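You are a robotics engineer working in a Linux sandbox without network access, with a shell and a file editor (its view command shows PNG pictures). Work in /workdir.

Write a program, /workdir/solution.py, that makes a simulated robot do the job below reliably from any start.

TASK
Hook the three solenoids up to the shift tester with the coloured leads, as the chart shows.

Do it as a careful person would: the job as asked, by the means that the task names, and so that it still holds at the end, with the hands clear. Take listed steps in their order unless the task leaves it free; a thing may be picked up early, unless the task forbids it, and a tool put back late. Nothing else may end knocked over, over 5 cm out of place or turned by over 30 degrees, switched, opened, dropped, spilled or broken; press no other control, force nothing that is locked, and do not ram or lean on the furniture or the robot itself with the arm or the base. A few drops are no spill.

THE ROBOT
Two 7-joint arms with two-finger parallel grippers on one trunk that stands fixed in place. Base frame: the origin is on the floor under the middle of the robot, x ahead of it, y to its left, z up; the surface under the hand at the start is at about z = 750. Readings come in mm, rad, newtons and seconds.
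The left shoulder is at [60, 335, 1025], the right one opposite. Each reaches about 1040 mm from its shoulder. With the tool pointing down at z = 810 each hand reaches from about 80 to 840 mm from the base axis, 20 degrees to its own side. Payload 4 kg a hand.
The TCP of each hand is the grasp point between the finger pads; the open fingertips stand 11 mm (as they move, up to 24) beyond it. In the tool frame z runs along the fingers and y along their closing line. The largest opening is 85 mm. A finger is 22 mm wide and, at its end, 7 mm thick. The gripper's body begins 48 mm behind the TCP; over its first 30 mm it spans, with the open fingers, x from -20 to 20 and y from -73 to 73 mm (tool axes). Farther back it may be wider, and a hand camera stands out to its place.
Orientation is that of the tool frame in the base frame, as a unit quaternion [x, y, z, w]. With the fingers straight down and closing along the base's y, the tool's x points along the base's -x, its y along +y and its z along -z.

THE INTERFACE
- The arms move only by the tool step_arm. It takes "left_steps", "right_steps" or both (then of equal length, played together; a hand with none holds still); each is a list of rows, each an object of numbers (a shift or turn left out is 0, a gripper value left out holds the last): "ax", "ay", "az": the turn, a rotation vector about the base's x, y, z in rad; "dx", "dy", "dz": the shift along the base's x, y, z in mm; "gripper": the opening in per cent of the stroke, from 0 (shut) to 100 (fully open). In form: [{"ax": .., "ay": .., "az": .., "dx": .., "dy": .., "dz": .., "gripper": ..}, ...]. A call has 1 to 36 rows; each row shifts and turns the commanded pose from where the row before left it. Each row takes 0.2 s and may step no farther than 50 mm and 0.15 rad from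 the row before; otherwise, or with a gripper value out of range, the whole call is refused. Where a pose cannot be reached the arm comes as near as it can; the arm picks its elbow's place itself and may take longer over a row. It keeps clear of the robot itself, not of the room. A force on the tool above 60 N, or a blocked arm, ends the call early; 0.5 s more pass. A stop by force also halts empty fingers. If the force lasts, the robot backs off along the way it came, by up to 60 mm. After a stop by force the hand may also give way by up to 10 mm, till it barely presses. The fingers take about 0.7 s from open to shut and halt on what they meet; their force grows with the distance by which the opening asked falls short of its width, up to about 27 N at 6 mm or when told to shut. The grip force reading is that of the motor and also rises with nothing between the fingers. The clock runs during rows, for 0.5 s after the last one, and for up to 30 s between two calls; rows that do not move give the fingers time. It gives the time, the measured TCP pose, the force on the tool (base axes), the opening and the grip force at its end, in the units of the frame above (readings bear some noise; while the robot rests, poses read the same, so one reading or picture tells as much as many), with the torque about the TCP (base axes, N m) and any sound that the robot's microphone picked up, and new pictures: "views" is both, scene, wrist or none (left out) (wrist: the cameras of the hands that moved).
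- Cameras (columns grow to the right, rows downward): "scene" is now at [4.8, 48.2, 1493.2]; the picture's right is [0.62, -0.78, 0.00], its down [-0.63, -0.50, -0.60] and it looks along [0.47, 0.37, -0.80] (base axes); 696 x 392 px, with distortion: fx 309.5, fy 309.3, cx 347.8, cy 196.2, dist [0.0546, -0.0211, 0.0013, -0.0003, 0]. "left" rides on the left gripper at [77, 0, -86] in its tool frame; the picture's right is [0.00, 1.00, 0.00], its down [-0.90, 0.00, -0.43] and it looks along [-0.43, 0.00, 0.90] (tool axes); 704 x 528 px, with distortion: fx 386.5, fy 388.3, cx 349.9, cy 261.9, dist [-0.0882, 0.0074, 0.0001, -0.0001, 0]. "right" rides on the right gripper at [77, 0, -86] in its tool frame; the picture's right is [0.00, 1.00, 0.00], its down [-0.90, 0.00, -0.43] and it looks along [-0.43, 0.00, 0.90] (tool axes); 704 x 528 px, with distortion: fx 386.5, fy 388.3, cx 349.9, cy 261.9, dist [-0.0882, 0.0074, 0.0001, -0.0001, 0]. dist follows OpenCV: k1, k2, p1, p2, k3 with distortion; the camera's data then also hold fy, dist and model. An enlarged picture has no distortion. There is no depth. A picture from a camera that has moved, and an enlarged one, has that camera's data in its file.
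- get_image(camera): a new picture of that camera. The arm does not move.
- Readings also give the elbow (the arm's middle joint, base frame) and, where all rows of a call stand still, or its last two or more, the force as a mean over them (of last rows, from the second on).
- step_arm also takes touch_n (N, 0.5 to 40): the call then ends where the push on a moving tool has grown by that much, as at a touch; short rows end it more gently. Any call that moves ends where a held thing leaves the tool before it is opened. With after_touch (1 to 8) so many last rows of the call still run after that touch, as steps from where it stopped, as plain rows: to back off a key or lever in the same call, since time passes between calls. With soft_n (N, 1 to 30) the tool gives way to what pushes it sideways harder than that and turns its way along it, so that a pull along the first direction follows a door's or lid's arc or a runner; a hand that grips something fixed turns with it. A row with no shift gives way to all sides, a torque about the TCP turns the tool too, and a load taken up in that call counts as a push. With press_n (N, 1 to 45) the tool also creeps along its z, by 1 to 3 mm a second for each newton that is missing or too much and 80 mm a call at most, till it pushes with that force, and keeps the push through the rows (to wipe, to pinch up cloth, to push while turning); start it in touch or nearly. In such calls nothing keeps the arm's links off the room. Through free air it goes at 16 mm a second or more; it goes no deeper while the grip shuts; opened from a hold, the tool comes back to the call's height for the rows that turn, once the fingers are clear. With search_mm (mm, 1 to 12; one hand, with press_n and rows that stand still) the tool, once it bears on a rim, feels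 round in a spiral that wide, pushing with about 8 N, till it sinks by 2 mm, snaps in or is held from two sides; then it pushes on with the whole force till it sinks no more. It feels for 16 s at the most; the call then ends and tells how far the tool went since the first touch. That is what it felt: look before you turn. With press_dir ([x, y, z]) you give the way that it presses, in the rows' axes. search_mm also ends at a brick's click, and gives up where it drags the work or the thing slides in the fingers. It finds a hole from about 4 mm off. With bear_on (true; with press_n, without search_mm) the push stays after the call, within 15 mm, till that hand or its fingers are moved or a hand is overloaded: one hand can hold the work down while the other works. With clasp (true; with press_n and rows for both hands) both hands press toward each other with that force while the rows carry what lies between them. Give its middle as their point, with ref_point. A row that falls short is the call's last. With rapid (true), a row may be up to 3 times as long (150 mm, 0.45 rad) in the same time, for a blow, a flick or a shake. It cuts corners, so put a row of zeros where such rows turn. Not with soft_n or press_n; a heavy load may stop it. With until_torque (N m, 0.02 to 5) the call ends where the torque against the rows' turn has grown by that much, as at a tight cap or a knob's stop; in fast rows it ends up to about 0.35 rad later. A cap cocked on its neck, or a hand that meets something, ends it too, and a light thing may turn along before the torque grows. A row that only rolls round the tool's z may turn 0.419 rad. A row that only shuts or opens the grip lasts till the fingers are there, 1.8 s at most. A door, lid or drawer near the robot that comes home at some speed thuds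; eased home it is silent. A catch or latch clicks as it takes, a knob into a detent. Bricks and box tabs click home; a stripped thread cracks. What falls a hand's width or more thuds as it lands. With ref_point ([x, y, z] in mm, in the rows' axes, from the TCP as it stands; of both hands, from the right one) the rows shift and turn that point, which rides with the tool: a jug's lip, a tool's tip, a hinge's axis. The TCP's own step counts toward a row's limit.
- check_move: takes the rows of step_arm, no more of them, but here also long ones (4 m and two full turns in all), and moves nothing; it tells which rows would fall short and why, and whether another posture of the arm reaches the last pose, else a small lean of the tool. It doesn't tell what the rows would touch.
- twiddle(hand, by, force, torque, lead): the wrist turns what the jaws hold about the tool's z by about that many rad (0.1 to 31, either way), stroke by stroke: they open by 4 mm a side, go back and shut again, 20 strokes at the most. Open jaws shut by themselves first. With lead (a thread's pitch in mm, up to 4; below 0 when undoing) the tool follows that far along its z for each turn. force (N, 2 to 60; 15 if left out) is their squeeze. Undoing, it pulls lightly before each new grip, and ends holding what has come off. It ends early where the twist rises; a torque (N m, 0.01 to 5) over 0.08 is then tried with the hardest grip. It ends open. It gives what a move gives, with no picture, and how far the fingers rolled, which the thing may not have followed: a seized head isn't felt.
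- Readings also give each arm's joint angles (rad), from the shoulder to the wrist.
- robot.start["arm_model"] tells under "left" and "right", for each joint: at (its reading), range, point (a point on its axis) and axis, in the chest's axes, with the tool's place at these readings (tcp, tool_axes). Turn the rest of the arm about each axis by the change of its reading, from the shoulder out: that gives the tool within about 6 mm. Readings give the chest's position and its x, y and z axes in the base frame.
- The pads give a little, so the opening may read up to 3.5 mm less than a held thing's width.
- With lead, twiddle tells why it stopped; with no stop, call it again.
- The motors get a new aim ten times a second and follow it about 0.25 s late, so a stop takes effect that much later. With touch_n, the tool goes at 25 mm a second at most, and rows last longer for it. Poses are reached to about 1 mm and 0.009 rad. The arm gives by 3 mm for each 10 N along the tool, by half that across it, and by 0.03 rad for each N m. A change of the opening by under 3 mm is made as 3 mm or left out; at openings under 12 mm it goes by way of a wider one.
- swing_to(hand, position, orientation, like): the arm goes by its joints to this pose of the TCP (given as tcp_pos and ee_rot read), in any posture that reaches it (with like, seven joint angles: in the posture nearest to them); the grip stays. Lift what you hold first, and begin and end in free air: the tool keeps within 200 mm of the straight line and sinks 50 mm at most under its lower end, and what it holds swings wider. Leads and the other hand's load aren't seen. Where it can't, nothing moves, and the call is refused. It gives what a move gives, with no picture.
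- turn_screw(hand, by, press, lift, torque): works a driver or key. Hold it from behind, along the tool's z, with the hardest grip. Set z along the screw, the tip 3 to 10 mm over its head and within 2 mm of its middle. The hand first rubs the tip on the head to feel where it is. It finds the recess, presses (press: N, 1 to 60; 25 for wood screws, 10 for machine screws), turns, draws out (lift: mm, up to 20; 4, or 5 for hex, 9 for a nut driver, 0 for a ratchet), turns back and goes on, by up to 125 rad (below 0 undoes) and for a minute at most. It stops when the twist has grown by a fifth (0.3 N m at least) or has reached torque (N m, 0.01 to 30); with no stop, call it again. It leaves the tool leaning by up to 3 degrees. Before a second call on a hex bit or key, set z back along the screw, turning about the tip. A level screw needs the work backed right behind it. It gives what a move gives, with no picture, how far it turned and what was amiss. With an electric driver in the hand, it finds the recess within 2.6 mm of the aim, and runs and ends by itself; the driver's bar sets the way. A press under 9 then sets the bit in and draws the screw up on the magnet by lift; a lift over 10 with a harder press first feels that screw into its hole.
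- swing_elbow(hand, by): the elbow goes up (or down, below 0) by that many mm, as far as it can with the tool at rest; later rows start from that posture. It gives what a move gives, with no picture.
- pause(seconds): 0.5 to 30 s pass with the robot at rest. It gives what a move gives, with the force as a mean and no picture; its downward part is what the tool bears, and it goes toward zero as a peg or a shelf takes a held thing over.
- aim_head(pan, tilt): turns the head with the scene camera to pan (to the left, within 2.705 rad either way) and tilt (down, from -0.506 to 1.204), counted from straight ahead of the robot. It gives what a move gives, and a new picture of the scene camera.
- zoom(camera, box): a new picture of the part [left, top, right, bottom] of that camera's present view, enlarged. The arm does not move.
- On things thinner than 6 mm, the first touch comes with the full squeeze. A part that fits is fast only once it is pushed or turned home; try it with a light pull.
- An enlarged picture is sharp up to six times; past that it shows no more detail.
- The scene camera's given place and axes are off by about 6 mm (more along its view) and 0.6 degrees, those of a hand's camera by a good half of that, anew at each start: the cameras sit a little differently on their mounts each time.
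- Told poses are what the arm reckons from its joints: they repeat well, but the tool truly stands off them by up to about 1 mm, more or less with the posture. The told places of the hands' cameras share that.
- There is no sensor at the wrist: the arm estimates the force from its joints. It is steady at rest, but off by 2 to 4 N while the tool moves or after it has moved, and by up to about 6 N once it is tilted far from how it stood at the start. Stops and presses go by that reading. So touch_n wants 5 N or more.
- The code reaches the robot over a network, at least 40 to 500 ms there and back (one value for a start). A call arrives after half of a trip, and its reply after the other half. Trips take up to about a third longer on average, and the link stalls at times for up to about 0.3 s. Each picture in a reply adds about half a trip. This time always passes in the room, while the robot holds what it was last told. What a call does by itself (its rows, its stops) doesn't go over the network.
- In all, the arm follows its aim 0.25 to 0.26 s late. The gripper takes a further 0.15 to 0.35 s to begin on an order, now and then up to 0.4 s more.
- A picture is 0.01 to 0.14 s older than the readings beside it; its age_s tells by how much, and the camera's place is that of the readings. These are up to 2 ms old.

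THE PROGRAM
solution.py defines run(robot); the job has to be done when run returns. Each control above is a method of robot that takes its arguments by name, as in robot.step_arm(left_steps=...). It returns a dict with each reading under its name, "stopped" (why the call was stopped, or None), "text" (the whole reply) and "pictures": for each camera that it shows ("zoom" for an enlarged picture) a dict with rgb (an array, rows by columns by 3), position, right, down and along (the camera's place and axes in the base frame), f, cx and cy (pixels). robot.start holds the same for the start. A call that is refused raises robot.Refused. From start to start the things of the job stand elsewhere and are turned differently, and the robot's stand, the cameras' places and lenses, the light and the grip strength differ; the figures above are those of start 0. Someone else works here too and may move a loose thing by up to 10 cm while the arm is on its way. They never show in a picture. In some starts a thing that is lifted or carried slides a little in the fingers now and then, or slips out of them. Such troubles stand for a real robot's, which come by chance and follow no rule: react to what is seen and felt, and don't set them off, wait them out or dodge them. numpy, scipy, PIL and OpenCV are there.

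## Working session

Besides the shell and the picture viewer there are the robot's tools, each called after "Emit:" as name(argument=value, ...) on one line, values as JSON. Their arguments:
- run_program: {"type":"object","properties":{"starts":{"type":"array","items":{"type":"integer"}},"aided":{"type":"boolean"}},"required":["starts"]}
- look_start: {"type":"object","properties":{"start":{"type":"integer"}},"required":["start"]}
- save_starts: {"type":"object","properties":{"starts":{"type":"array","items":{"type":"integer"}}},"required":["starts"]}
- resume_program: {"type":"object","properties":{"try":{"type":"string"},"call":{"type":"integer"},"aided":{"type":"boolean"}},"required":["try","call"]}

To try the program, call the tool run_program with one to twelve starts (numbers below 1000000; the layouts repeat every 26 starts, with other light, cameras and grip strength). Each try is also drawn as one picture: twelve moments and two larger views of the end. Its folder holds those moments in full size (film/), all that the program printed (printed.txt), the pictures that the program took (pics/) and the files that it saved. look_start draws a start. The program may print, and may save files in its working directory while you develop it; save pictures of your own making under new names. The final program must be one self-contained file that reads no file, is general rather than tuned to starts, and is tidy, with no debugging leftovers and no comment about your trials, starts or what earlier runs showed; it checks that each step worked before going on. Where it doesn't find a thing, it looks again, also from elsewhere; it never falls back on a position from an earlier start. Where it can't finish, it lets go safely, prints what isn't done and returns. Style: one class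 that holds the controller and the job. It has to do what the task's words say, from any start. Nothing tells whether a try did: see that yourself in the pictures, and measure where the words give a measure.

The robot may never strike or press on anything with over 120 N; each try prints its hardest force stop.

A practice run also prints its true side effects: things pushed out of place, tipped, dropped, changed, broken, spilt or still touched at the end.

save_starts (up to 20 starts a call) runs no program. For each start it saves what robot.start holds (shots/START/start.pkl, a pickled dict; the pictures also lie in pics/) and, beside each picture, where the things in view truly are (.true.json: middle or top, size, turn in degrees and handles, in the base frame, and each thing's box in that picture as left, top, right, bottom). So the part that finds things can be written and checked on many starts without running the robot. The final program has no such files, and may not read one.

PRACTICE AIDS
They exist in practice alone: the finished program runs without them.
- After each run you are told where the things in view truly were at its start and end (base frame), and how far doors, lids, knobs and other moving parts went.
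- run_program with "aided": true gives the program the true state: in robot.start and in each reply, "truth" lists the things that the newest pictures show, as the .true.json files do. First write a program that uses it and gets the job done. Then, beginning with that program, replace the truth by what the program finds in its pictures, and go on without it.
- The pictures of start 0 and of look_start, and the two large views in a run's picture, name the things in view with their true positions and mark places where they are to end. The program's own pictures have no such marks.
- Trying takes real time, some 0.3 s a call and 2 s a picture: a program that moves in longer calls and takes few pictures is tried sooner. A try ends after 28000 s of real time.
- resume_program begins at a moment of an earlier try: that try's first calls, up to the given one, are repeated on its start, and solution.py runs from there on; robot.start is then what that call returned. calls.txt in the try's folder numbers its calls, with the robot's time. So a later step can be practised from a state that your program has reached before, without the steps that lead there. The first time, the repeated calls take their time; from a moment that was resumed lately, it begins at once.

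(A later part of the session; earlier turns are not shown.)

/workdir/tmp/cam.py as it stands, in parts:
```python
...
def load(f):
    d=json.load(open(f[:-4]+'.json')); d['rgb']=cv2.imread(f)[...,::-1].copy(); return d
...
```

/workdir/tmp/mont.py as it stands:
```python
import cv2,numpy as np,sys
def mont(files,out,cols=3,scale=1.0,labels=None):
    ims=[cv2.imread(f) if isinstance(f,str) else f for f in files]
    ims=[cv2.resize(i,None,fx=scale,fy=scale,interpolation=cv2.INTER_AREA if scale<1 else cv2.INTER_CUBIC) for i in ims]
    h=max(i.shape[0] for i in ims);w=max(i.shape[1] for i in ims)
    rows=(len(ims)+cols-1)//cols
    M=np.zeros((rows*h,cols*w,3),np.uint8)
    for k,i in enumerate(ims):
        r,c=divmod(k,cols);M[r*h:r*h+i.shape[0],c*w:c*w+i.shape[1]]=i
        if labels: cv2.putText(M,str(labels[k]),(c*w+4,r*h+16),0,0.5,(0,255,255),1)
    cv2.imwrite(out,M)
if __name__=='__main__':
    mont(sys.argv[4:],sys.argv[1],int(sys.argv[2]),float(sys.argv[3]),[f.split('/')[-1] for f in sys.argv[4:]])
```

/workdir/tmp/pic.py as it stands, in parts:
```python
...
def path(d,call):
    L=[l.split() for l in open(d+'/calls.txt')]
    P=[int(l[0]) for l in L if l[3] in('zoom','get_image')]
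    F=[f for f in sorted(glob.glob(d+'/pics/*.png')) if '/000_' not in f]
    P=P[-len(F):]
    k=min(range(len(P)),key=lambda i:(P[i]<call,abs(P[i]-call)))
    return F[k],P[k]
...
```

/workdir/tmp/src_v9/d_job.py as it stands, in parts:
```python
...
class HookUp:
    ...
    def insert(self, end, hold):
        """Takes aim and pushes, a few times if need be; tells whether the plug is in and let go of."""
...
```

Emit:
run_program(starts=[152,153,154,155,156,157,158,159,160,161,162,163])

```text
start 152: the program ran to its end; ended at 555 s after 352 calls; force stops 0; side effects: none; picture: runs/053_start152/film.png
truly, at the start (base frame, mm): red test lead middle [674.0, 319.0, 753.0]; red round-pin plug middle [678.0, 530.0, 757.0], turned -1.0 degrees; red flat connector middle [670.0, 109.0, 757.0], turned 179.0 degrees; yellow test lead middle [496.0, 376.0, 753.0]; yellow round-pin plug middle [496.0, 587.0, 757.0], turned 0.0 degrees; yellow flat connector middle [495.0, 165.0, 757.0], turned 180.0 degrees; blue test lead middle [646.0, 436.0, 753.0]; blue round-pin plug middle [694.0, 641.0, 757.0], turned -13.0 degrees; blue flat connector middle [598.0, 231.0, 757.0], turned 167.0 degrees; scored rotor middle [620.0, -80.0, 787.0], turned -90.0 degrees; flange nut middle [600.0, -210.0, 801.0], turned -90.0 degrees
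truly, at the end (base frame, mm): red test lead middle [610.0, 406.0, 777.0]; red round-pin plug middle [695.0, 540.0, 798.0], turned -90.0 degrees; red flat connector middle [695.0, 265.0, 798.0], turned -91.0 degrees; yellow test lead middle [608.0, 361.0, 783.0]; yellow round-pin plug middle [696.0, 495.0, 798.0], turned -90.0 degrees; yellow flat connector middle [695.0, 220.0, 798.0], turned -90.0 degrees; blue test lead middle [589.0, 390.0, 774.0]; blue round-pin plug middle [696.0, 450.0, 798.0], turned -89.0 degrees; blue flat connector middle [695.0, 310.0, 798.0], turned -89.0 degrees; hook-up chart middle [933.0, 344.0, 908.0], turned -90.0 degrees; scored rotor middle [620.0, -80.0, 787.0], turned -90.0 degrees; pump cover middle [600.0, -260.0, 799.0], turned -90.0 degrees; new rotor middle [600.0, -260.0, 796.0], turned -90.0 degrees; flange nut middle [600.0, -210.0, 801.0], turned -90.0 degrees; scrap tray middle [620.0, -460.0, 766.0], turned -90.0 degrees
All three leads are hooked up as the chart shows.

start 153: the program ran to its end; ended at 435 s after 276 calls; force stops 0; side effects: none; picture: runs/053_start153/film.png
truly, at the start (base frame, mm): red test lead middle [621.0, 293.0, 753.0]; red round-pin plug middle [592.0, 501.0, 757.0], turned 5.0 degrees; red flat connector middle [663.0, 87.0, 757.0], turned -168.0 degrees; yellow test lead middle [538.0, 370.0, 754.0]; yellow round-pin plug middle [590.0, 572.0, 757.0], turned -16.0 degrees; yellow flat connector middle [476.0, 171.0, 757.0], turned 156.0 degrees; blue test lead middle [516.0, 323.0, 753.0]; blue round-pin plug middle [500.0, 532.0, 757.0], turned 3.0 degrees; blue flat connector middle [525.0, 114.0, 757.0], turned 178.0 degrees; scored rotor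 middle [570.0, -130.0, 787.0], turned -90.0 degrees
truly, at the end (base frame, mm): red test lead middle [560.0, 356.0, 775.0]; red round-pin plug middle [645.0, 490.0, 798.0], turned -89.0 degrees; red flat connector middle [645.0, 215.0, 798.0], turned -91.0 degrees; yellow test lead middle [559.0, 311.0, 781.0]; yellow round-pin plug middle [645.0, 445.0, 798.0], turned -89.0 degrees; yellow flat connector middle [645.0, 170.0, 798.0], turned -90.0 degrees; blue test lead middle [540.0, 341.0, 774.0]; blue round-pin plug middle [646.0, 400.0, 798.0], turned -90.0 degrees; blue flat connector middle [645.0, 260.0, 798.0], turned -90.0 degrees; hook-up chart middle [878.0, 370.0, 908.0], turned -89.0 degrees; pump cover middle [550.0, -310.0, 799.0], turned -90.0 degrees; new rotor middle [550.0, -310.0, 796.0], turned -90.0 degrees; flange nut middle [550.0, -260.0, 801.0], turned -90.0 degrees; scored rotor middle [570.0, -130.0, 787.0], turned -90.0 degrees; scrap tray middle [570.0, -510.0, 766.0], turned -90.0 degrees
All three leads are hooked up as the chart shows.

start 154: the program ran to its end; ended at 572 s after 315 calls; force stops 0; side effects: none; picture: runs/053_start154/film.png
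truly, at the start (base frame, mm): red test lead middle [679.0, 282.0, 753.0]; red round-pin plug middle [628.0, 485.0, 757.0], turned 19.0 degrees; red flat connector middle [718.0, 77.0, 757.0], turned -169.0 degrees; yellow test lead middle [561.0, 441.0, 753.0]; yellow round-pin plug middle [622.0, 642.0, 757.0], turned -17.0 degrees; yellow flat connector middle [500.0, 239.0, 757.0], turned 163.0 degrees; blue test lead middle [625.0, 363.0, 754.0]; blue round-pin plug middle [559.0, 561.0, 757.0], turned 18.0 degrees; blue flat connector middle [687.0, 165.0, 757.0], turned -166.0 degrees; scored rotor middle [620.0, -130.0, 787.0], turned -90.0 degrees; flange nut middle [600.0, -260.0, 801.0], turned -90.0 degrees
truly, at the end (base frame, mm): red test lead middle [610.0, 352.0, 776.0]; red round-pin plug middle [695.0, 490.0, 798.0], turned -90.0 degrees; red flat connector middle [695.0, 215.0, 798.0], turned -90.0 degrees; yellow test lead middle [611.0, 311.0, 774.0]; yellow round-pin plug middle [695.0, 445.0, 798.0], turned -90.0 degrees; yellow flat connector middle [695.0, 170.0, 798.0], turned -91.0 degrees; blue test lead middle [589.0, 340.0, 773.0]; blue round-pin plug middle [696.0, 400.0, 798.0], turned -90.0 degrees; blue flat connector middle [695.0, 260.0, 798.0], turned -90.0 degrees; hook-up chart middle [933.0, 327.0, 908.0], turned -87.0 degrees; scored rotor middle [620.0, -130.0, 787.0], turned -90.0 degrees; pump cover middle [600.0, -310.0, 799.0], turned -90.0 degrees; new rotor middle [600.0, -310.0, 796.0], turned -90.0 degrees; flange nut middle [600.0, -260.0, 801.0], turned -90.0 degrees
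All three leads are hooked up as the chart shows.

start 155: the program ran to its end; ended at 426 s after 256 calls; force stops 0; side effects: none; picture: runs/053_start155/film.png
truly, at the start (base frame, mm): red test lead middle [548.0, 405.0, 753.0]; red round-pin plug middle [505.0, 611.0, 757.0], turned 10.0 degrees; red flat connector middle [591.0, 200.0, 757.0], turned -171.0 degrees; yellow test lead middle [475.0, 416.0, 753.0]; yellow round-pin plug middle [459.0, 626.0, 757.0], turned 5.0 degrees; yellow flat connector middle [492.0, 206.0, 757.0], turned -175.0 degrees; blue test lead middle [594.0, 225.0, 753.0]; blue round-pin plug middle [553.0, 431.0, 758.0], turned 5.0 degrees; blue flat connector middle [641.0, 19.0, 757.0], turned -168.0 degrees; pump cover middle [550.0, -310.0, 799.0], turned -90.0 degrees; new rotor middle [550.0, -310.0, 796.0], turned -90.0 degrees; scrap tray middle [570.0, -510.0, 766.0], turned -90.0 degrees; flange nut middle [550.0, -260.0, 801.0], turned -90.0 degrees; leaflet middle [809.0, -310.0, 883.0], turned -90.0 degrees; scored rotor middle [570.0, -130.0, 787.0], turned -90.0 degrees
truly, at the end (base frame, mm): red test lead middle [568.0, 362.0, 772.0]; red round-pin plug middle [646.0, 490.0, 798.0], turned -89.0 degrees; red flat connector middle [645.0, 215.0, 798.0], turned -90.0 degrees; yellow test lead middle [561.0, 311.0, 776.0]; yellow round-pin plug middle [646.0, 445.0, 798.0], turned -89.0 degrees; yellow flat connector middle [645.0, 170.0, 798.0], turned -90.0 degrees; blue test lead middle [595.0, 284.0, 778.0]; blue round-pin plug middle [646.0, 400.0, 798.0], turned -89.0 degrees; blue flat connector middle [645.0, 261.0, 798.0], turned -92.0 degrees; hook-up chart middle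 [877.0, 284.0, 908.0], turned -89.0 degrees; pump cover middle [550.0, -310.0, 799.0], turned -90.0 degrees; new rotor middle [550.0, -310.0, 796.0], turned -90.0 degrees; flange nut middle [550.0, -260.0, 801.0], turned -90.0 degrees; scored rotor middle [570.0, -130.0, 787.0], turned -90.0 degrees; scrap tray middle [570.0, -510.0, 766.0], turned -90.0 degrees
All three leads are hooked up as the chart shows.

start 156: the program ran to its end; ended at 403 s after 273 calls; force stops 0; side effects: none; picture: runs/053_start156/film.png
truly, at the start (base frame, mm): red test lead middle [593.0, 517.0, 753.0]; red round-pin plug middle [538.0, 720.0, 757.0], turned 12.0 degrees; red flat connector middle [649.0, 316.0, 757.0], turned -168.0 degrees; yellow test lead middle [598.0, 385.0, 754.0]; yellow round-pin plug middle [629.0, 593.0, 757.0], turned -10.0 degrees; yellow flat connector middle [574.0, 176.0, 757.0], turned 173.0 degrees; blue test lead middle [552.0, 383.0, 753.0]; blue round-pin plug middle [593.0, 586.0, 758.0], turned -18.0 degrees; blue flat connector middle [534.0, 175.0, 757.0], turned 176.0 degrees; scored rotor middle [570.0, -30.0, 787.0], turned -90.0 degrees; flange nut middle [550.0, -160.0, 801.0], turned -90.0 degrees; pump cover middle [550.0, -210.0, 799.0], turned -90.0 degrees; new rotor middle [550.0, -210.0, 796.0], turned -90.0 degrees
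truly, at the end (base frame, mm): red test lead middle [562.0, 457.0, 772.0]; red round-pin plug middle [645.0, 590.0, 798.0], turned -89.0 degrees; red flat connector middle [645.0, 316.0, 798.0], turned -91.0 degrees; yellow test lead middle [561.0, 412.0, 774.0]; yellow round-pin plug middle [645.0, 545.0, 798.0], turned -90.0 degrees; yellow flat connector middle [645.0, 271.0, 798.0], turned -92.0 degrees; blue test lead middle [539.0, 440.0, 774.0]; blue round-pin plug middle [645.0, 500.0, 798.0], turned -90.0 degrees; blue flat connector middle [645.0, 360.0, 798.0], turned -89.0 degrees; hook-up chart middle [888.0, 420.0, 908.0], turned -91.0 degrees; scored rotor middle [570.0, -30.0, 787.0], turned -90.0 degrees; pump cover middle [550.0, -210.0, 799.0], turned -90.0 degrees; scrap tray middle [570.0, -410.0, 766.0], turned -90.0 degrees; new rotor middle [550.0, -210.0, 796.0], turned -90.0 degrees; flange nut middle [550.0, -160.0, 801.0], turned -90.0 degrees
All three leads are hooked up as the chart shows.

start 157: the program ran to its end; ended at 561 s after 351 calls; force stops 0; side effects: none; picture: runs/053_start157/film.png
truly, at the start (base frame, mm): red test lead middle [626.0, 474.0, 753.0]; red round-pin plug middle [650.0, 683.0, 757.0], turned -7.0 degrees; red flat connector middle [602.0, 265.0, 757.0], turned 173.0 degrees; yellow test lead middle [477.0, 425.0, 753.0]; yellow round-pin plug middle [461.0, 635.0, 757.0], turned 5.0 degrees; yellow flat connector middle [494.0, 215.0, 757.0], turned -175.0 degrees; blue test lead middle [581.0, 440.0, 753.0]; blue round-pin plug middle [607.0, 650.0, 757.0], turned -7.0 degrees; blue flat connector middle [555.0, 232.0, 757.0], turned 173.0 degrees; scored rotor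 middle [570.0, -30.0, 787.0], turned -90.0 degrees; flange nut middle [550.0, -160.0, 801.0], turned -90.0 degrees; pump cover middle [550.0, -210.0, 799.0], turned -90.0 degrees; new rotor middle [550.0, -210.0, 796.0], turned -90.0 degrees
truly, at the end (base frame, mm): red test lead middle [557.0, 454.0, 782.0]; red round-pin plug middle [645.0, 590.0, 798.0], turned -90.0 degrees; red flat connector middle [645.0, 315.0, 798.0], turned -91.0 degrees; yellow test lead middle [559.0, 413.0, 782.0]; yellow round-pin plug middle [645.0, 545.0, 798.0], turned -90.0 degrees; yellow flat connector middle [645.0, 271.0, 798.0], turned -91.0 degrees; blue test lead middle [540.0, 442.0, 773.0]; blue round-pin plug middle [645.0, 500.0, 798.0], turned -90.0 degrees; blue flat connector middle [645.0, 360.0, 798.0], turned -90.0 degrees; hook-up chart middle [883.0, 423.0, 908.0], turned -92.0 degrees; scored rotor middle [570.0, -30.0, 787.0], turned -90.0 degrees; pump cover middle [550.0, -210.0, 799.0], turned -90.0 degrees; scrap tray middle [570.0, -410.0, 766.0], turned -90.0 degrees; new rotor middle [550.0, -210.0, 796.0], turned -90.0 degrees; flange nut middle [550.0, -160.0, 801.0], turned -90.0 degrees
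All three leads are hooked up as the chart shows.

start 158: the program ran to its end; ended at 471 s after 290 calls; force stops 0; side effects: none; picture: runs/053_start158/film.png
truly, at the start (base frame, mm): red test lead middle [624.0, 360.0, 753.0]; red round-pin plug middle [640.0, 571.0, 757.0], turned -4.0 degrees; red flat connector middle [608.0, 151.0, 757.0], turned 176.0 degrees; yellow test lead middle [476.0, 451.0, 754.0]; yellow round-pin plug middle [494.0, 660.0, 757.0], turned -6.0 degrees; yellow flat connector middle [458.0, 242.0, 757.0], turned 175.0 degrees; blue test lead middle [499.0, 319.0, 753.0]; blue round-pin plug middle [437.0, 521.0, 757.0], turned 15.0 degrees; blue flat connector middle [550.0, 116.0, 757.0], turned -165.0 degrees; scored rotor middle [570.0, -130.0, 787.0], turned -90.0 degrees; flange nut middle [550.0, -260.0, 801.0], turned -90.0 degrees
truly, at the end (base frame, mm): red test lead middle [561.0, 357.0, 775.0]; red round-pin plug middle [646.0, 490.0, 798.0], turned -90.0 degrees; red flat connector middle [645.0, 215.0, 798.0], turned -91.0 degrees; yellow test lead middle [558.0, 311.0, 781.0]; yellow round-pin plug middle [646.0, 445.0, 798.0], turned -90.0 degrees; yellow flat connector middle [645.0, 170.0, 798.0], turned -91.0 degrees; blue test lead middle [540.0, 341.0, 774.0]; blue round-pin plug middle [646.0, 400.0, 798.0], turned -90.0 degrees; blue flat connector middle [645.0, 260.0, 798.0], turned -90.0 degrees; hook-up chart middle [879.0, 331.0, 908.0], turned -88.0 degrees; pump cover middle [550.0, -310.0, 799.0], turned -90.0 degrees; new rotor middle [550.0, -310.0, 796.0], turned -90.0 degrees; flange nut middle [550.0, -260.0, 801.0], turned -90.0 degrees; scored rotor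 middle [570.0, -130.0, 787.0], turned -90.0 degrees; scrap tray middle [570.0, -510.0, 766.0], turned -90.0 degrees
All three leads are hooked up as the chart shows.

start 159: the program ran to its end; ended at 471 s after 286 calls; force stops 0; side effects: none; picture: runs/053_start159/film.png
truly, at the start (base frame, mm): red test lead middle [552.0, 424.0, 753.0]; red round-pin plug middle [601.0, 629.0, 757.0], turned -13.0 degrees; red flat connector middle [491.0, 223.0, 758.0], turned 161.0 degrees; yellow test lead middle [514.0, 291.0, 753.0]; yellow round-pin plug middle [540.0, 495.0, 757.0], turned -17.0 degrees; yellow flat connector middle [513.0, 82.0, 757.0], turned 175.0 degrees; blue test lead middle [630.0, 388.0, 753.0]; blue round-pin plug middle [689.0, 590.0, 757.0], turned -16.0 degrees; blue flat connector middle [571.0, 186.0, 757.0], turned 164.0 degrees; scored rotor middle [620.0, -130.0, 787.0], turned -90.0 degrees
truly, at the end (base frame, mm): red test lead middle [613.0, 359.0, 772.0]; red round-pin plug middle [695.0, 490.0, 798.0], turned -90.0 degrees; red flat connector middle [695.0, 216.0, 798.0], turned -91.0 degrees; yellow test lead middle [608.0, 310.0, 782.0]; yellow round-pin plug middle [695.0, 445.0, 798.0], turned -89.0 degrees; yellow flat connector middle [695.0, 170.0, 798.0], turned -91.0 degrees; blue test lead middle [590.0, 343.0, 773.0]; blue round-pin plug middle [695.0, 400.0, 798.0], turned -90.0 degrees; blue flat connector middle [695.0, 260.0, 798.0], turned -89.0 degrees; hook-up chart middle [932.0, 265.0, 908.0], turned -92.0 degrees; scored rotor middle [620.0, -130.0, 787.0], turned -90.0 degrees; pump cover middle [600.0, -310.0, 799.0], turned -90.0 degrees; new rotor middle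 [600.0, -310.0, 796.0], turned -90.0 degrees; flange nut middle [600.0, -260.0, 801.0], turned -90.0 degrees
All three leads are hooked up as the chart shows.

start 160: the program ran to its end; ended at 428 s after 274 calls; force stops 0; side effects: none; picture: runs/053_start160/film.png
truly, at the start (base frame, mm): red test lead middle [556.0, 404.0, 753.0]; red round-pin plug middle [544.0, 610.0, 757.0], turned -4.0 degrees; red flat connector middle [557.0, 200.0, 757.0], turned 167.0 degrees; yellow test lead middle [556.0, 459.0, 754.0]; yellow round-pin plug middle [594.0, 665.0, 757.0], turned -10.0 degrees; yellow flat connector middle [510.0, 255.0, 757.0], turned 164.0 degrees; blue test lead middle [616.0, 244.0, 753.0]; blue round-pin plug middle [606.0, 455.0, 757.0], turned 3.0 degrees; blue flat connector middle [625.0, 34.0, 757.0], turned -177.0 degrees; scored rotor middle [570.0, -130.0, 787.0], turned -90.0 degrees; flange nut middle [550.0, -260.0, 801.0], turned -90.0 degrees; pump cover middle [550.0, -310.0, 799.0], turned -90.0 degrees; new rotor middle [550.0, -310.0, 796.0], turned -90.0 degrees
truly, at the end (base frame, mm): red test lead middle [563.0, 355.0, 772.0]; red round-pin plug middle [645.0, 490.0, 798.0], turned -90.0 degrees; red flat connector middle [645.0, 215.0, 798.0], turned -91.0 degrees; yellow test lead middle [565.0, 316.0, 775.0]; yellow round-pin plug middle [645.0, 445.0, 798.0], turned -90.0 degrees; yellow flat connector middle [645.0, 170.0, 798.0], turned -91.0 degrees; blue test lead middle [539.0, 341.0, 775.0]; blue round-pin plug middle [645.0, 400.0, 798.0], turned -91.0 degrees; blue flat connector middle [645.0, 260.0, 798.0], turned -90.0 degrees; hook-up chart middle [889.0, 308.0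, 908.0], turned -89.0 degrees; pump cover middle [550.0, -310.0, 799.0], turned -90.0 degrees; new rotor middle [550.0, -310.0, 796.0], turned -90.0 degrees; flange nut middle [550.0, -260.0, 801.0], turned -90.0 degrees; scored rotor middle [570.0, -130.0, 787.0], turned -90.0 degrees; scrap tray middle [570.0, -510.0, 766.0], turned -90.0 degrees
All three leads are hooked up as the chart shows.

start 161: the program ran to its end; ended at 1065 s after 625 calls; force stops 0; side effects: none; picture: runs/053_start161/film.png
truly, at the start (base frame, mm): red test lead middle [612.0, 412.0, 754.0]; red round-pin plug middle [601.0, 623.0, 757.0], turned 5.0 degrees; red flat connector middle [608.0, 202.0, 758.0], turned 175.0 degrees; yellow test lead middle [460.0, 446.0, 753.0]; yellow round-pin plug middle [439.0, 656.0, 757.0], turned 6.0 degrees; yellow flat connector middle [481.0, 237.0, 757.0], turned -174.0 degrees; blue test lead middle [629.0, 234.0, 754.0]; blue round-pin plug middle [629.0, 444.0, 758.0], turned -4.0 degrees; blue flat connector middle [635.0, 24.0, 757.0], turned -179.0 degrees; scored rotor middle [570.0, -130.0, 787.0], turned -90.0 degrees; flange nut middle [550.0, -260.0, 801.0], turned -90.0 degrees
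truly, at the end (base frame, mm): red test lead middle [568.0, 348.0, 771.0]; red round-pin plug middle [645.0, 490.0, 798.0], turned -89.0 degrees; red flat connector middle [645.0, 215.0, 798.0], turned -90.0 degrees; yellow test lead middle [560.0, 302.0, 777.0]; yellow round-pin plug middle [645.0, 444.0, 798.0], turned -87.0 degrees; yellow flat connector middle [645.0, 170.0, 798.0], turned -90.0 degrees; blue test lead middle [564.0, 342.0, 775.0]; blue round-pin plug middle [646.0, 400.0, 798.0], turned -90.0 degrees; blue flat connector middle [645.0, 260.0, 798.0], turned -89.0 degrees; hook-up chart middle [877.0, 366.0, 908.0], turned -89.0 degrees; pump cover middle [550.0, -310.0, 799.0], turned -90.0 degrees; new rotor middle [550.0, -310.0, 796.0], turned -90.0 degrees; flange nut middle [550.0, -260.0, 801.0], turned -90.0 degrees; scored rotor middle [570.0, -130.0, 787.0], turned -90.0 degrees; scrap tray middle [570.0, -510.0, 766.0], turned -90.0 degrees
All three leads are hooked up as the chart shows.

start 162: the program ran to its end; ended at 479 s after 297 calls; force stops 0; side effects: none; picture: runs/053_start162/film.png
truly, at the start (base frame, mm): red test lead middle [600.0, 256.0, 754.0]; red round-pin plug middle [633.0, 459.0, 757.0], turned -16.0 degrees; red flat connector middle [592.0, 48.0, 757.0], turned 174.0 degrees; yellow test lead middle [609.0, 343.0, 753.0]; yellow round-pin plug middle [581.0, 551.0, 757.0], turned 7.0 degrees; yellow flat connector middle [635.0, 135.0, 757.0], turned -174.0 degrees; blue test lead middle [529.0, 298.0, 753.0]; blue round-pin plug middle [522.0, 508.0, 757.0], turned 2.0 degrees; blue flat connector middle [536.0, 87.0, 757.0], turned -178.0 degrees; scored rotor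 middle [570.0, -130.0, 787.0], turned -90.0 degrees; flange nut middle [550.0, -260.0, 801.0], turned -90.0 degrees
truly, at the end (base frame, mm): red test lead middle [560.0, 356.0, 778.0]; red round-pin plug middle [645.0, 490.0, 798.0], turned -90.0 degrees; red flat connector middle [645.0, 215.0, 798.0], turned -90.0 degrees; yellow test lead middle [561.0, 311.0, 775.0]; yellow round-pin plug middle [646.0, 445.0, 798.0], turned -90.0 degrees; yellow flat connector middle [645.0, 170.0, 798.0], turned -90.0 degrees; blue test lead middle [539.0, 340.0, 774.0]; blue round-pin plug middle [646.0, 400.0, 798.0], turned -90.0 degrees; blue flat connector middle [645.0, 260.0, 798.0], turned -90.0 degrees; hook-up chart middle [875.0, 341.0, 908.0], turned -89.0 degrees; pump cover middle [550.0, -310.0, 799.0], turned -90.0 degrees; new rotor middle [550.0, -310.0, 796.0], turned -90.0 degrees; flange nut middle [550.0, -260.0, 801.0], turned -90.0 degrees; scored rotor middle [570.0, -130.0, 787.0], turned -90.0 degrees; scrap tray middle [570.0, -510.0, 766.0], turned -90.0 degrees
All three leads are hooked up as the chart shows.

start 163: the program ran to its end; ended at 495 s after 278 calls; force stops 0; side effects: none; picture: runs/053_start163/film.png
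truly, at the start (base frame, mm): red test lead middle [632.0, 340.0, 753.0]; red round-pin plug middle [610.0, 550.0, 757.0], turned 6.0 degrees; red flat connector middle [655.0, 131.0, 757.0], turned -174.0 degrees; yellow test lead middle [461.0, 398.0, 753.0]; yellow round-pin plug middle [505.0, 603.0, 757.0], turned -21.0 degrees; yellow flat connector middle [425.0, 192.0, 757.0], turned 169.0 degrees; blue test lead middle [512.0, 319.0, 753.0]; blue round-pin plug middle [510.0, 530.0, 757.0], turned -4.0 degrees; blue flat connector middle [521.0, 109.0, 757.0], turned -177.0 degrees; scored rotor middle [570.0, -130.0, 787.0], turned -90.0 degrees
truly, at the end (base frame, mm): red test lead middle [560.0, 356.0, 777.0]; red round-pin plug middle [646.0, 490.0, 798.0], turned -90.0 degrees; red flat connector middle [645.0, 215.0, 798.0], turned -90.0 degrees; yellow test lead middle [558.0, 311.0, 783.0]; yellow round-pin plug middle [645.0, 445.0, 798.0], turned -90.0 degrees; yellow flat connector middle [645.0, 170.0, 798.0], turned -91.0 degrees; blue test lead middle [539.0, 341.0, 774.0]; blue round-pin plug middle [646.0, 400.0, 798.0], turned -90.0 degrees; blue flat connector middle [645.0, 260.0, 798.0], turned -89.0 degrees; hook-up chart middle [884.0, 322.0, 908.0], turned -88.0 degrees; pump cover middle [550.0, -310.0, 799.0], turned -90.0 degrees; new rotor middle [550.0, -310.0, 796.0], turned -90.0 degrees; flange nut middle [550.0, -260.0, 801.0], turned -90.0 degrees; scored rotor middle [570.0, -130.0, 787.0], turned -90.0 degrees; scrap tray middle [570.0, -510.0, 766.0], turned -90.0 degrees
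All three leads are hooked up as the chart shows.
```

```bash
cd /workdir && python3 - <<'EOF'
import sys,glob,cv2,json,numpy as np
sys.path.insert(0,'/workdir/tmp')
from mont import mont
d='runs/053_start161'
L=[l.split() for l in open(d+'/calls.txt')]
s=''
for l in L[28:]:
    k={'step_arm':'.','get_image':'g','zoom':'Z','check_move':'c','swing_to':'S'}[l[3]]
    if k=='g' and not s.endswith('g.') : s+=f'\n{l[0]:>4} '
    s+=k
print(s)
fs=sorted((f for f in glob.glob(d+'/pics/*.png') if '/000_' not in f),key=lambda f:int(f.split('/')[-1].split('_')[0]))
P=[(f,np.array(json.load(open(f[:-4]+'.json'))['position'])) for f in fs[11:] if 'left' in f]
sel=[f for f,p in P if np.linalg.norm(p-P[0][1])<8]
sel=sel[-9:]+[f for f in fs if 'zoom' in f][-3:]
mont([cv2.imread(f)[::-1,::-1][40:460].copy() for f in sel],'tmp/v.png',3,0.6,[f.split('/')[-1] for f in sel])
EOF
```

```text
  29 gc...........
  42 g.g.gc...........
  59 g.g.g.Z..........ZZ..................
  96 g.g.g.Z........
 111 g.g.gccccc...........
 132 g.g.g.Z..........Z.Z.Z.
 155 g.g.g.Z.........ZZ....................
 193 g.g.g.Z.........ZZ....................
 231 g.g.g.Z.........ZZ....................
 269 g.g.g.Z.........ZZ...................
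 306 g.g.g.Z.........ZZ.......................Z.Z.Z.Z.
 355 g.g.gc...........
 372 g.g.g.Z.Z.Z.Z.Z.Z.Z.
 392 g.g.g.g.g.g.g.Z........
 415 g.g.g.Z.Z.Z........
 434 g.g.g.Z.Z.Z........
 453 g.g.g.Z.Z.Z........
 472 g.g.g.Z.Z.Z........
 491 g.g.g.Z.Zc...........
 512 g.g.g.g.g.Z........
 531 g.g.g.Z.........ZZ...................
 568 g.g.gc...........
 585 g.g.g.Z.........ZZ...................Z.Z.
```

View /workdir/tmp/v.png

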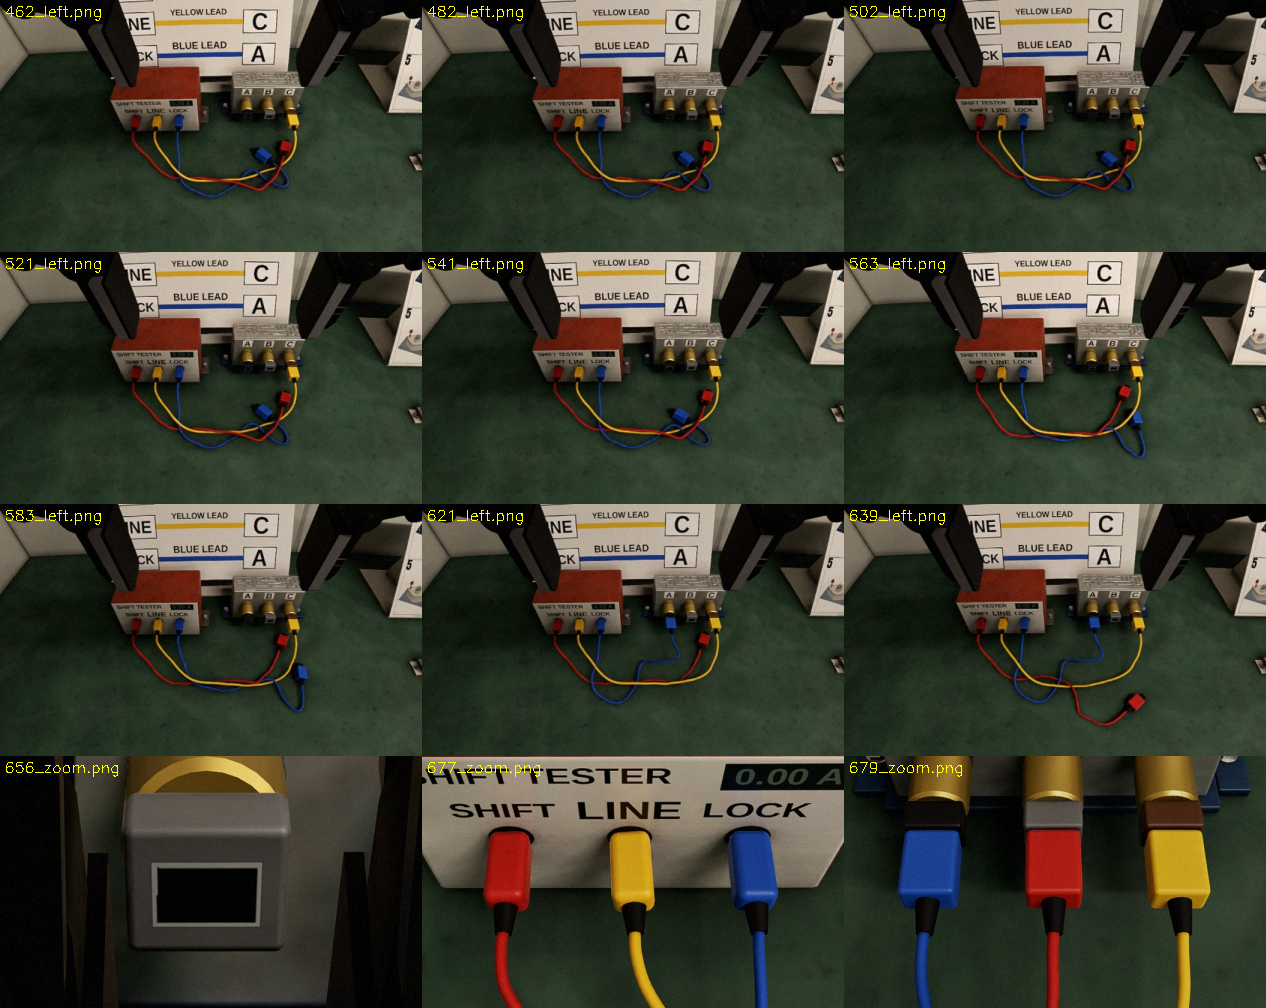

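Emit:
run_program(starts=[164,165])

```text
start 164: the program ran to its end; ended at 565 s after 306 calls; force stops 0; side effects: none; picture: runs/054_start164/film.png
truly, at the start (base frame, mm): red test lead middle [655.0, 427.0, 753.0]; red round-pin plug middle [627.0, 634.0, 757.0], turned 7.0 degrees; red flat connector middle [683.0, 220.0, 757.0], turned -178.0 degrees; yellow test lead middle [487.0, 413.0, 753.0]; yellow round-pin plug middle [517.0, 621.0, 757.0], turned -8.0 degrees; yellow flat connector middle [457.0, 205.0, 757.0], turned 172.0 degrees; blue test lead middle [692.0, 452.0, 754.0]; blue round-pin plug middle [732.0, 658.0, 757.0], turned -2.0 degrees; blue flat connector middle [610.0, 261.0, 757.0], turned 151.0 degrees; scored rotor middle [620.0, -130.0, 787.0], turned -90.0 degrees; flange nut middle [600.0, -260.0, 801.0], turned -90.0 degrees
truly, at the end (base frame, mm): red test lead middle [609.0, 355.0, 778.0]; red round-pin plug middle [695.0, 490.0, 798.0], turned -89.0 degrees; red flat connector middle [695.0, 215.0, 798.0], turned -90.0 degrees; yellow test lead middle [609.0, 312.0, 782.0]; yellow round-pin plug middle [696.0, 445.0, 798.0], turned -90.0 degrees; yellow flat connector middle [695.0, 170.0, 798.0], turned -91.0 degrees; blue test lead middle [590.0, 344.0, 773.0]; blue round-pin plug middle [695.0, 400.0, 798.0], turned -90.0 degrees; blue flat connector middle [695.0, 260.0, 798.0], turned -90.0 degrees; hook-up chart middle [929.0, 333.0, 908.0], turned -88.0 degrees; scored rotor middle [620.0, -130.0, 787.0], turned -90.0 degrees; pump cover middle [600.0, -310.0, 799.0], turned -90.0 degrees; new rotor middle [600.0, -310.0, 796.0], turned -90.0 degrees; flange nut middle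 [600.0, -260.0, 801.0], turned -90.0 degrees
All three leads are hooked up as the chart shows.

start 165: the program ran to its end; ended at 523 s after 278 calls; force stops 0; side effects: none; picture: runs/054_start165/film.png
truly, at the start (base frame, mm): red test lead middle [663.0, 380.0, 753.0]; red round-pin plug middle [625.0, 588.0, 758.0], turned 11.0 degrees; red flat connector middle [700.0, 173.0, 757.0], turned -170.0 degrees; yellow test lead middle [462.0, 556.0, 753.0]; yellow round-pin plug middle [459.0, 767.0, 757.0], turned 1.0 degrees; yellow flat connector middle [465.0, 346.0, 757.0], turned -179.0 degrees; blue test lead middle [622.0, 424.0, 753.0]; blue round-pin plug middle [667.0, 630.0, 757.0], turned -12.0 degrees; blue flat connector middle [577.0, 219.0, 757.0], turned 168.0 degrees; scored rotor middle [620.0, -30.0, 787.0], turned -90.0 degrees; flange nut middle [600.0, -160.0, 801.0], turned -90.0 degrees; pump cover middle [600.0, -210.0, 799.0], turned -90.0 degrees; new rotor middle [600.0, -210.0, 796.0], turned -90.0 degrees
truly, at the end (base frame, mm): red test lead middle [608.0, 456.0, 780.0]; red round-pin plug middle [695.0, 590.0, 798.0], turned -90.0 degrees; red flat connector middle [695.0, 316.0, 798.0], turned -91.0 degrees; yellow test lead middle [607.0, 411.0, 784.0]; yellow round-pin plug middle [695.0, 545.0, 798.0], turned -90.0 degrees; yellow flat connector middle [695.0, 270.0, 798.0], turned -91.0 degrees; blue test lead middle [589.0, 440.0, 774.0]; blue round-pin plug middle [695.0, 500.0, 798.0], turned -90.0 degrees; blue flat connector middle [695.0, 360.0, 798.0], turned -90.0 degrees; hook-up chart middle [945.0, 397.0, 908.0], turned -90.0 degrees; scored rotor middle [620.0,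 -30.0, 787.0], turned -90.0 degrees; pump cover middle [600.0, -210.0, 799.0], turned -90.0 degrees; new rotor middle [600.0, -210.0, 796.0], turned -90.0 degrees; scrap tray middle [620.0, -410.0, 766.0], turned -90.0 degrees; flange nut middle [600.0, -160.0, 801.0], turned -90.0 degrees
All three leads are hooked up as the chart shows.
```

```bash
cd /workdir && python3 - <<'EOF'
import sys,glob,cv2,json,re,numpy as np
sys.path.insert(0,'/workdir/tmp')
from mont import mont
for d in sorted(glob.glob('runs/05[234]_start*')):
    L=[l.split() for l in open(d+'/calls.txt')]
    s=''.join({'step_arm':'.','get_image':'g','zoom':'Z','check_move':'c','swing_to':'S'}[l[3]] for l in L[28:])
    steps=re.split(r'(?<!g\.)(?=g)',s)[1:]
    aims=s.count('ZZ'); mid=sum(bool(re.search(r'\.{5}Z(\.Z)*\.$',t)) for t in steps[:-1])
    held_only=len(re.findall(r'\.{6}Z\.{3}',s))
    if aims!=6 or mid or held_only or 'S' in s: print(d[5:],'steps',len(steps),'aims',aims,'mid-run checks',mid,'aim broken off',held_only,'rolls',s.count('S'))
d='runs/053_start161'
fs=sorted((f for f in glob.glob(d+'/pics/*.png') if '/000_' not in f),key=lambda f:int(f.split('/')[-1].split('_')[0]))
P=[(f,np.array(json.load(open(f[:-4]+'.json'))['position'])) for f in fs[11:] if 'left' in f]
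sel=[f for f,p in P if np.linalg.norm(p-P[0][1])<8][2:14]
mont([cv2.imread(f)[::-1,::-1][90:400,130:620].copy() for f in sel],'tmp/v.png',4,0.62,[f.split('/')[-1] for f in sel])
EOF
cmp solution.py final.py && cmp solution.py runs/054_start165/solution.py && echo "solution.py is the tested file"
```

```text
052_start141 steps 10 aims 6 mid-run checks 0 aim broken off 0 rolls 1
052_start143 steps 6 aims 7 mid-run checks 0 aim broken off 0 rolls 0
052_start148 steps 6 aims 7 mid-run checks 0 aim broken off 0 rolls 0
052_start150 steps 8 aims 8 mid-run checks 0 aim broken off 0 rolls 0
052_start151 steps 12 aims 6 mid-run checks 0 aim broken off 1 rolls 0
053_start152 steps 9 aims 9 mid-run checks 0 aim broken off 0 rolls 0
053_start161 steps 23 aims 8 mid-run checks 2 aim broken off 0 rolls 0
054_start164 steps 8 aims 7 mid-run checks 0 aim broken off 0 rolls 0
solution.py is the tested file
```

View /workdir/tmp/v.png

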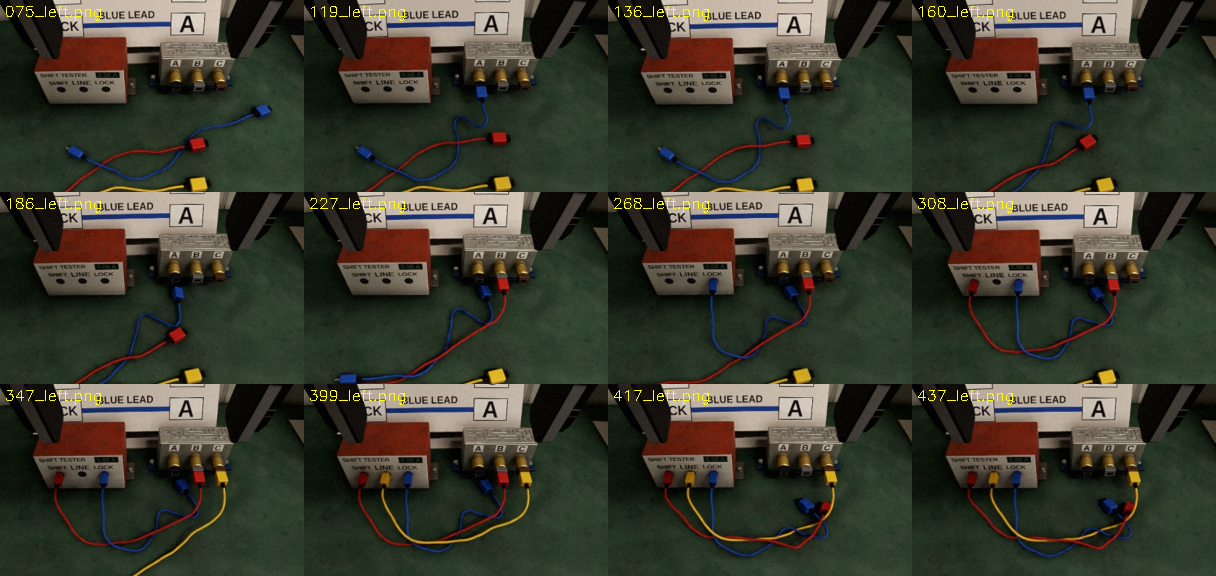

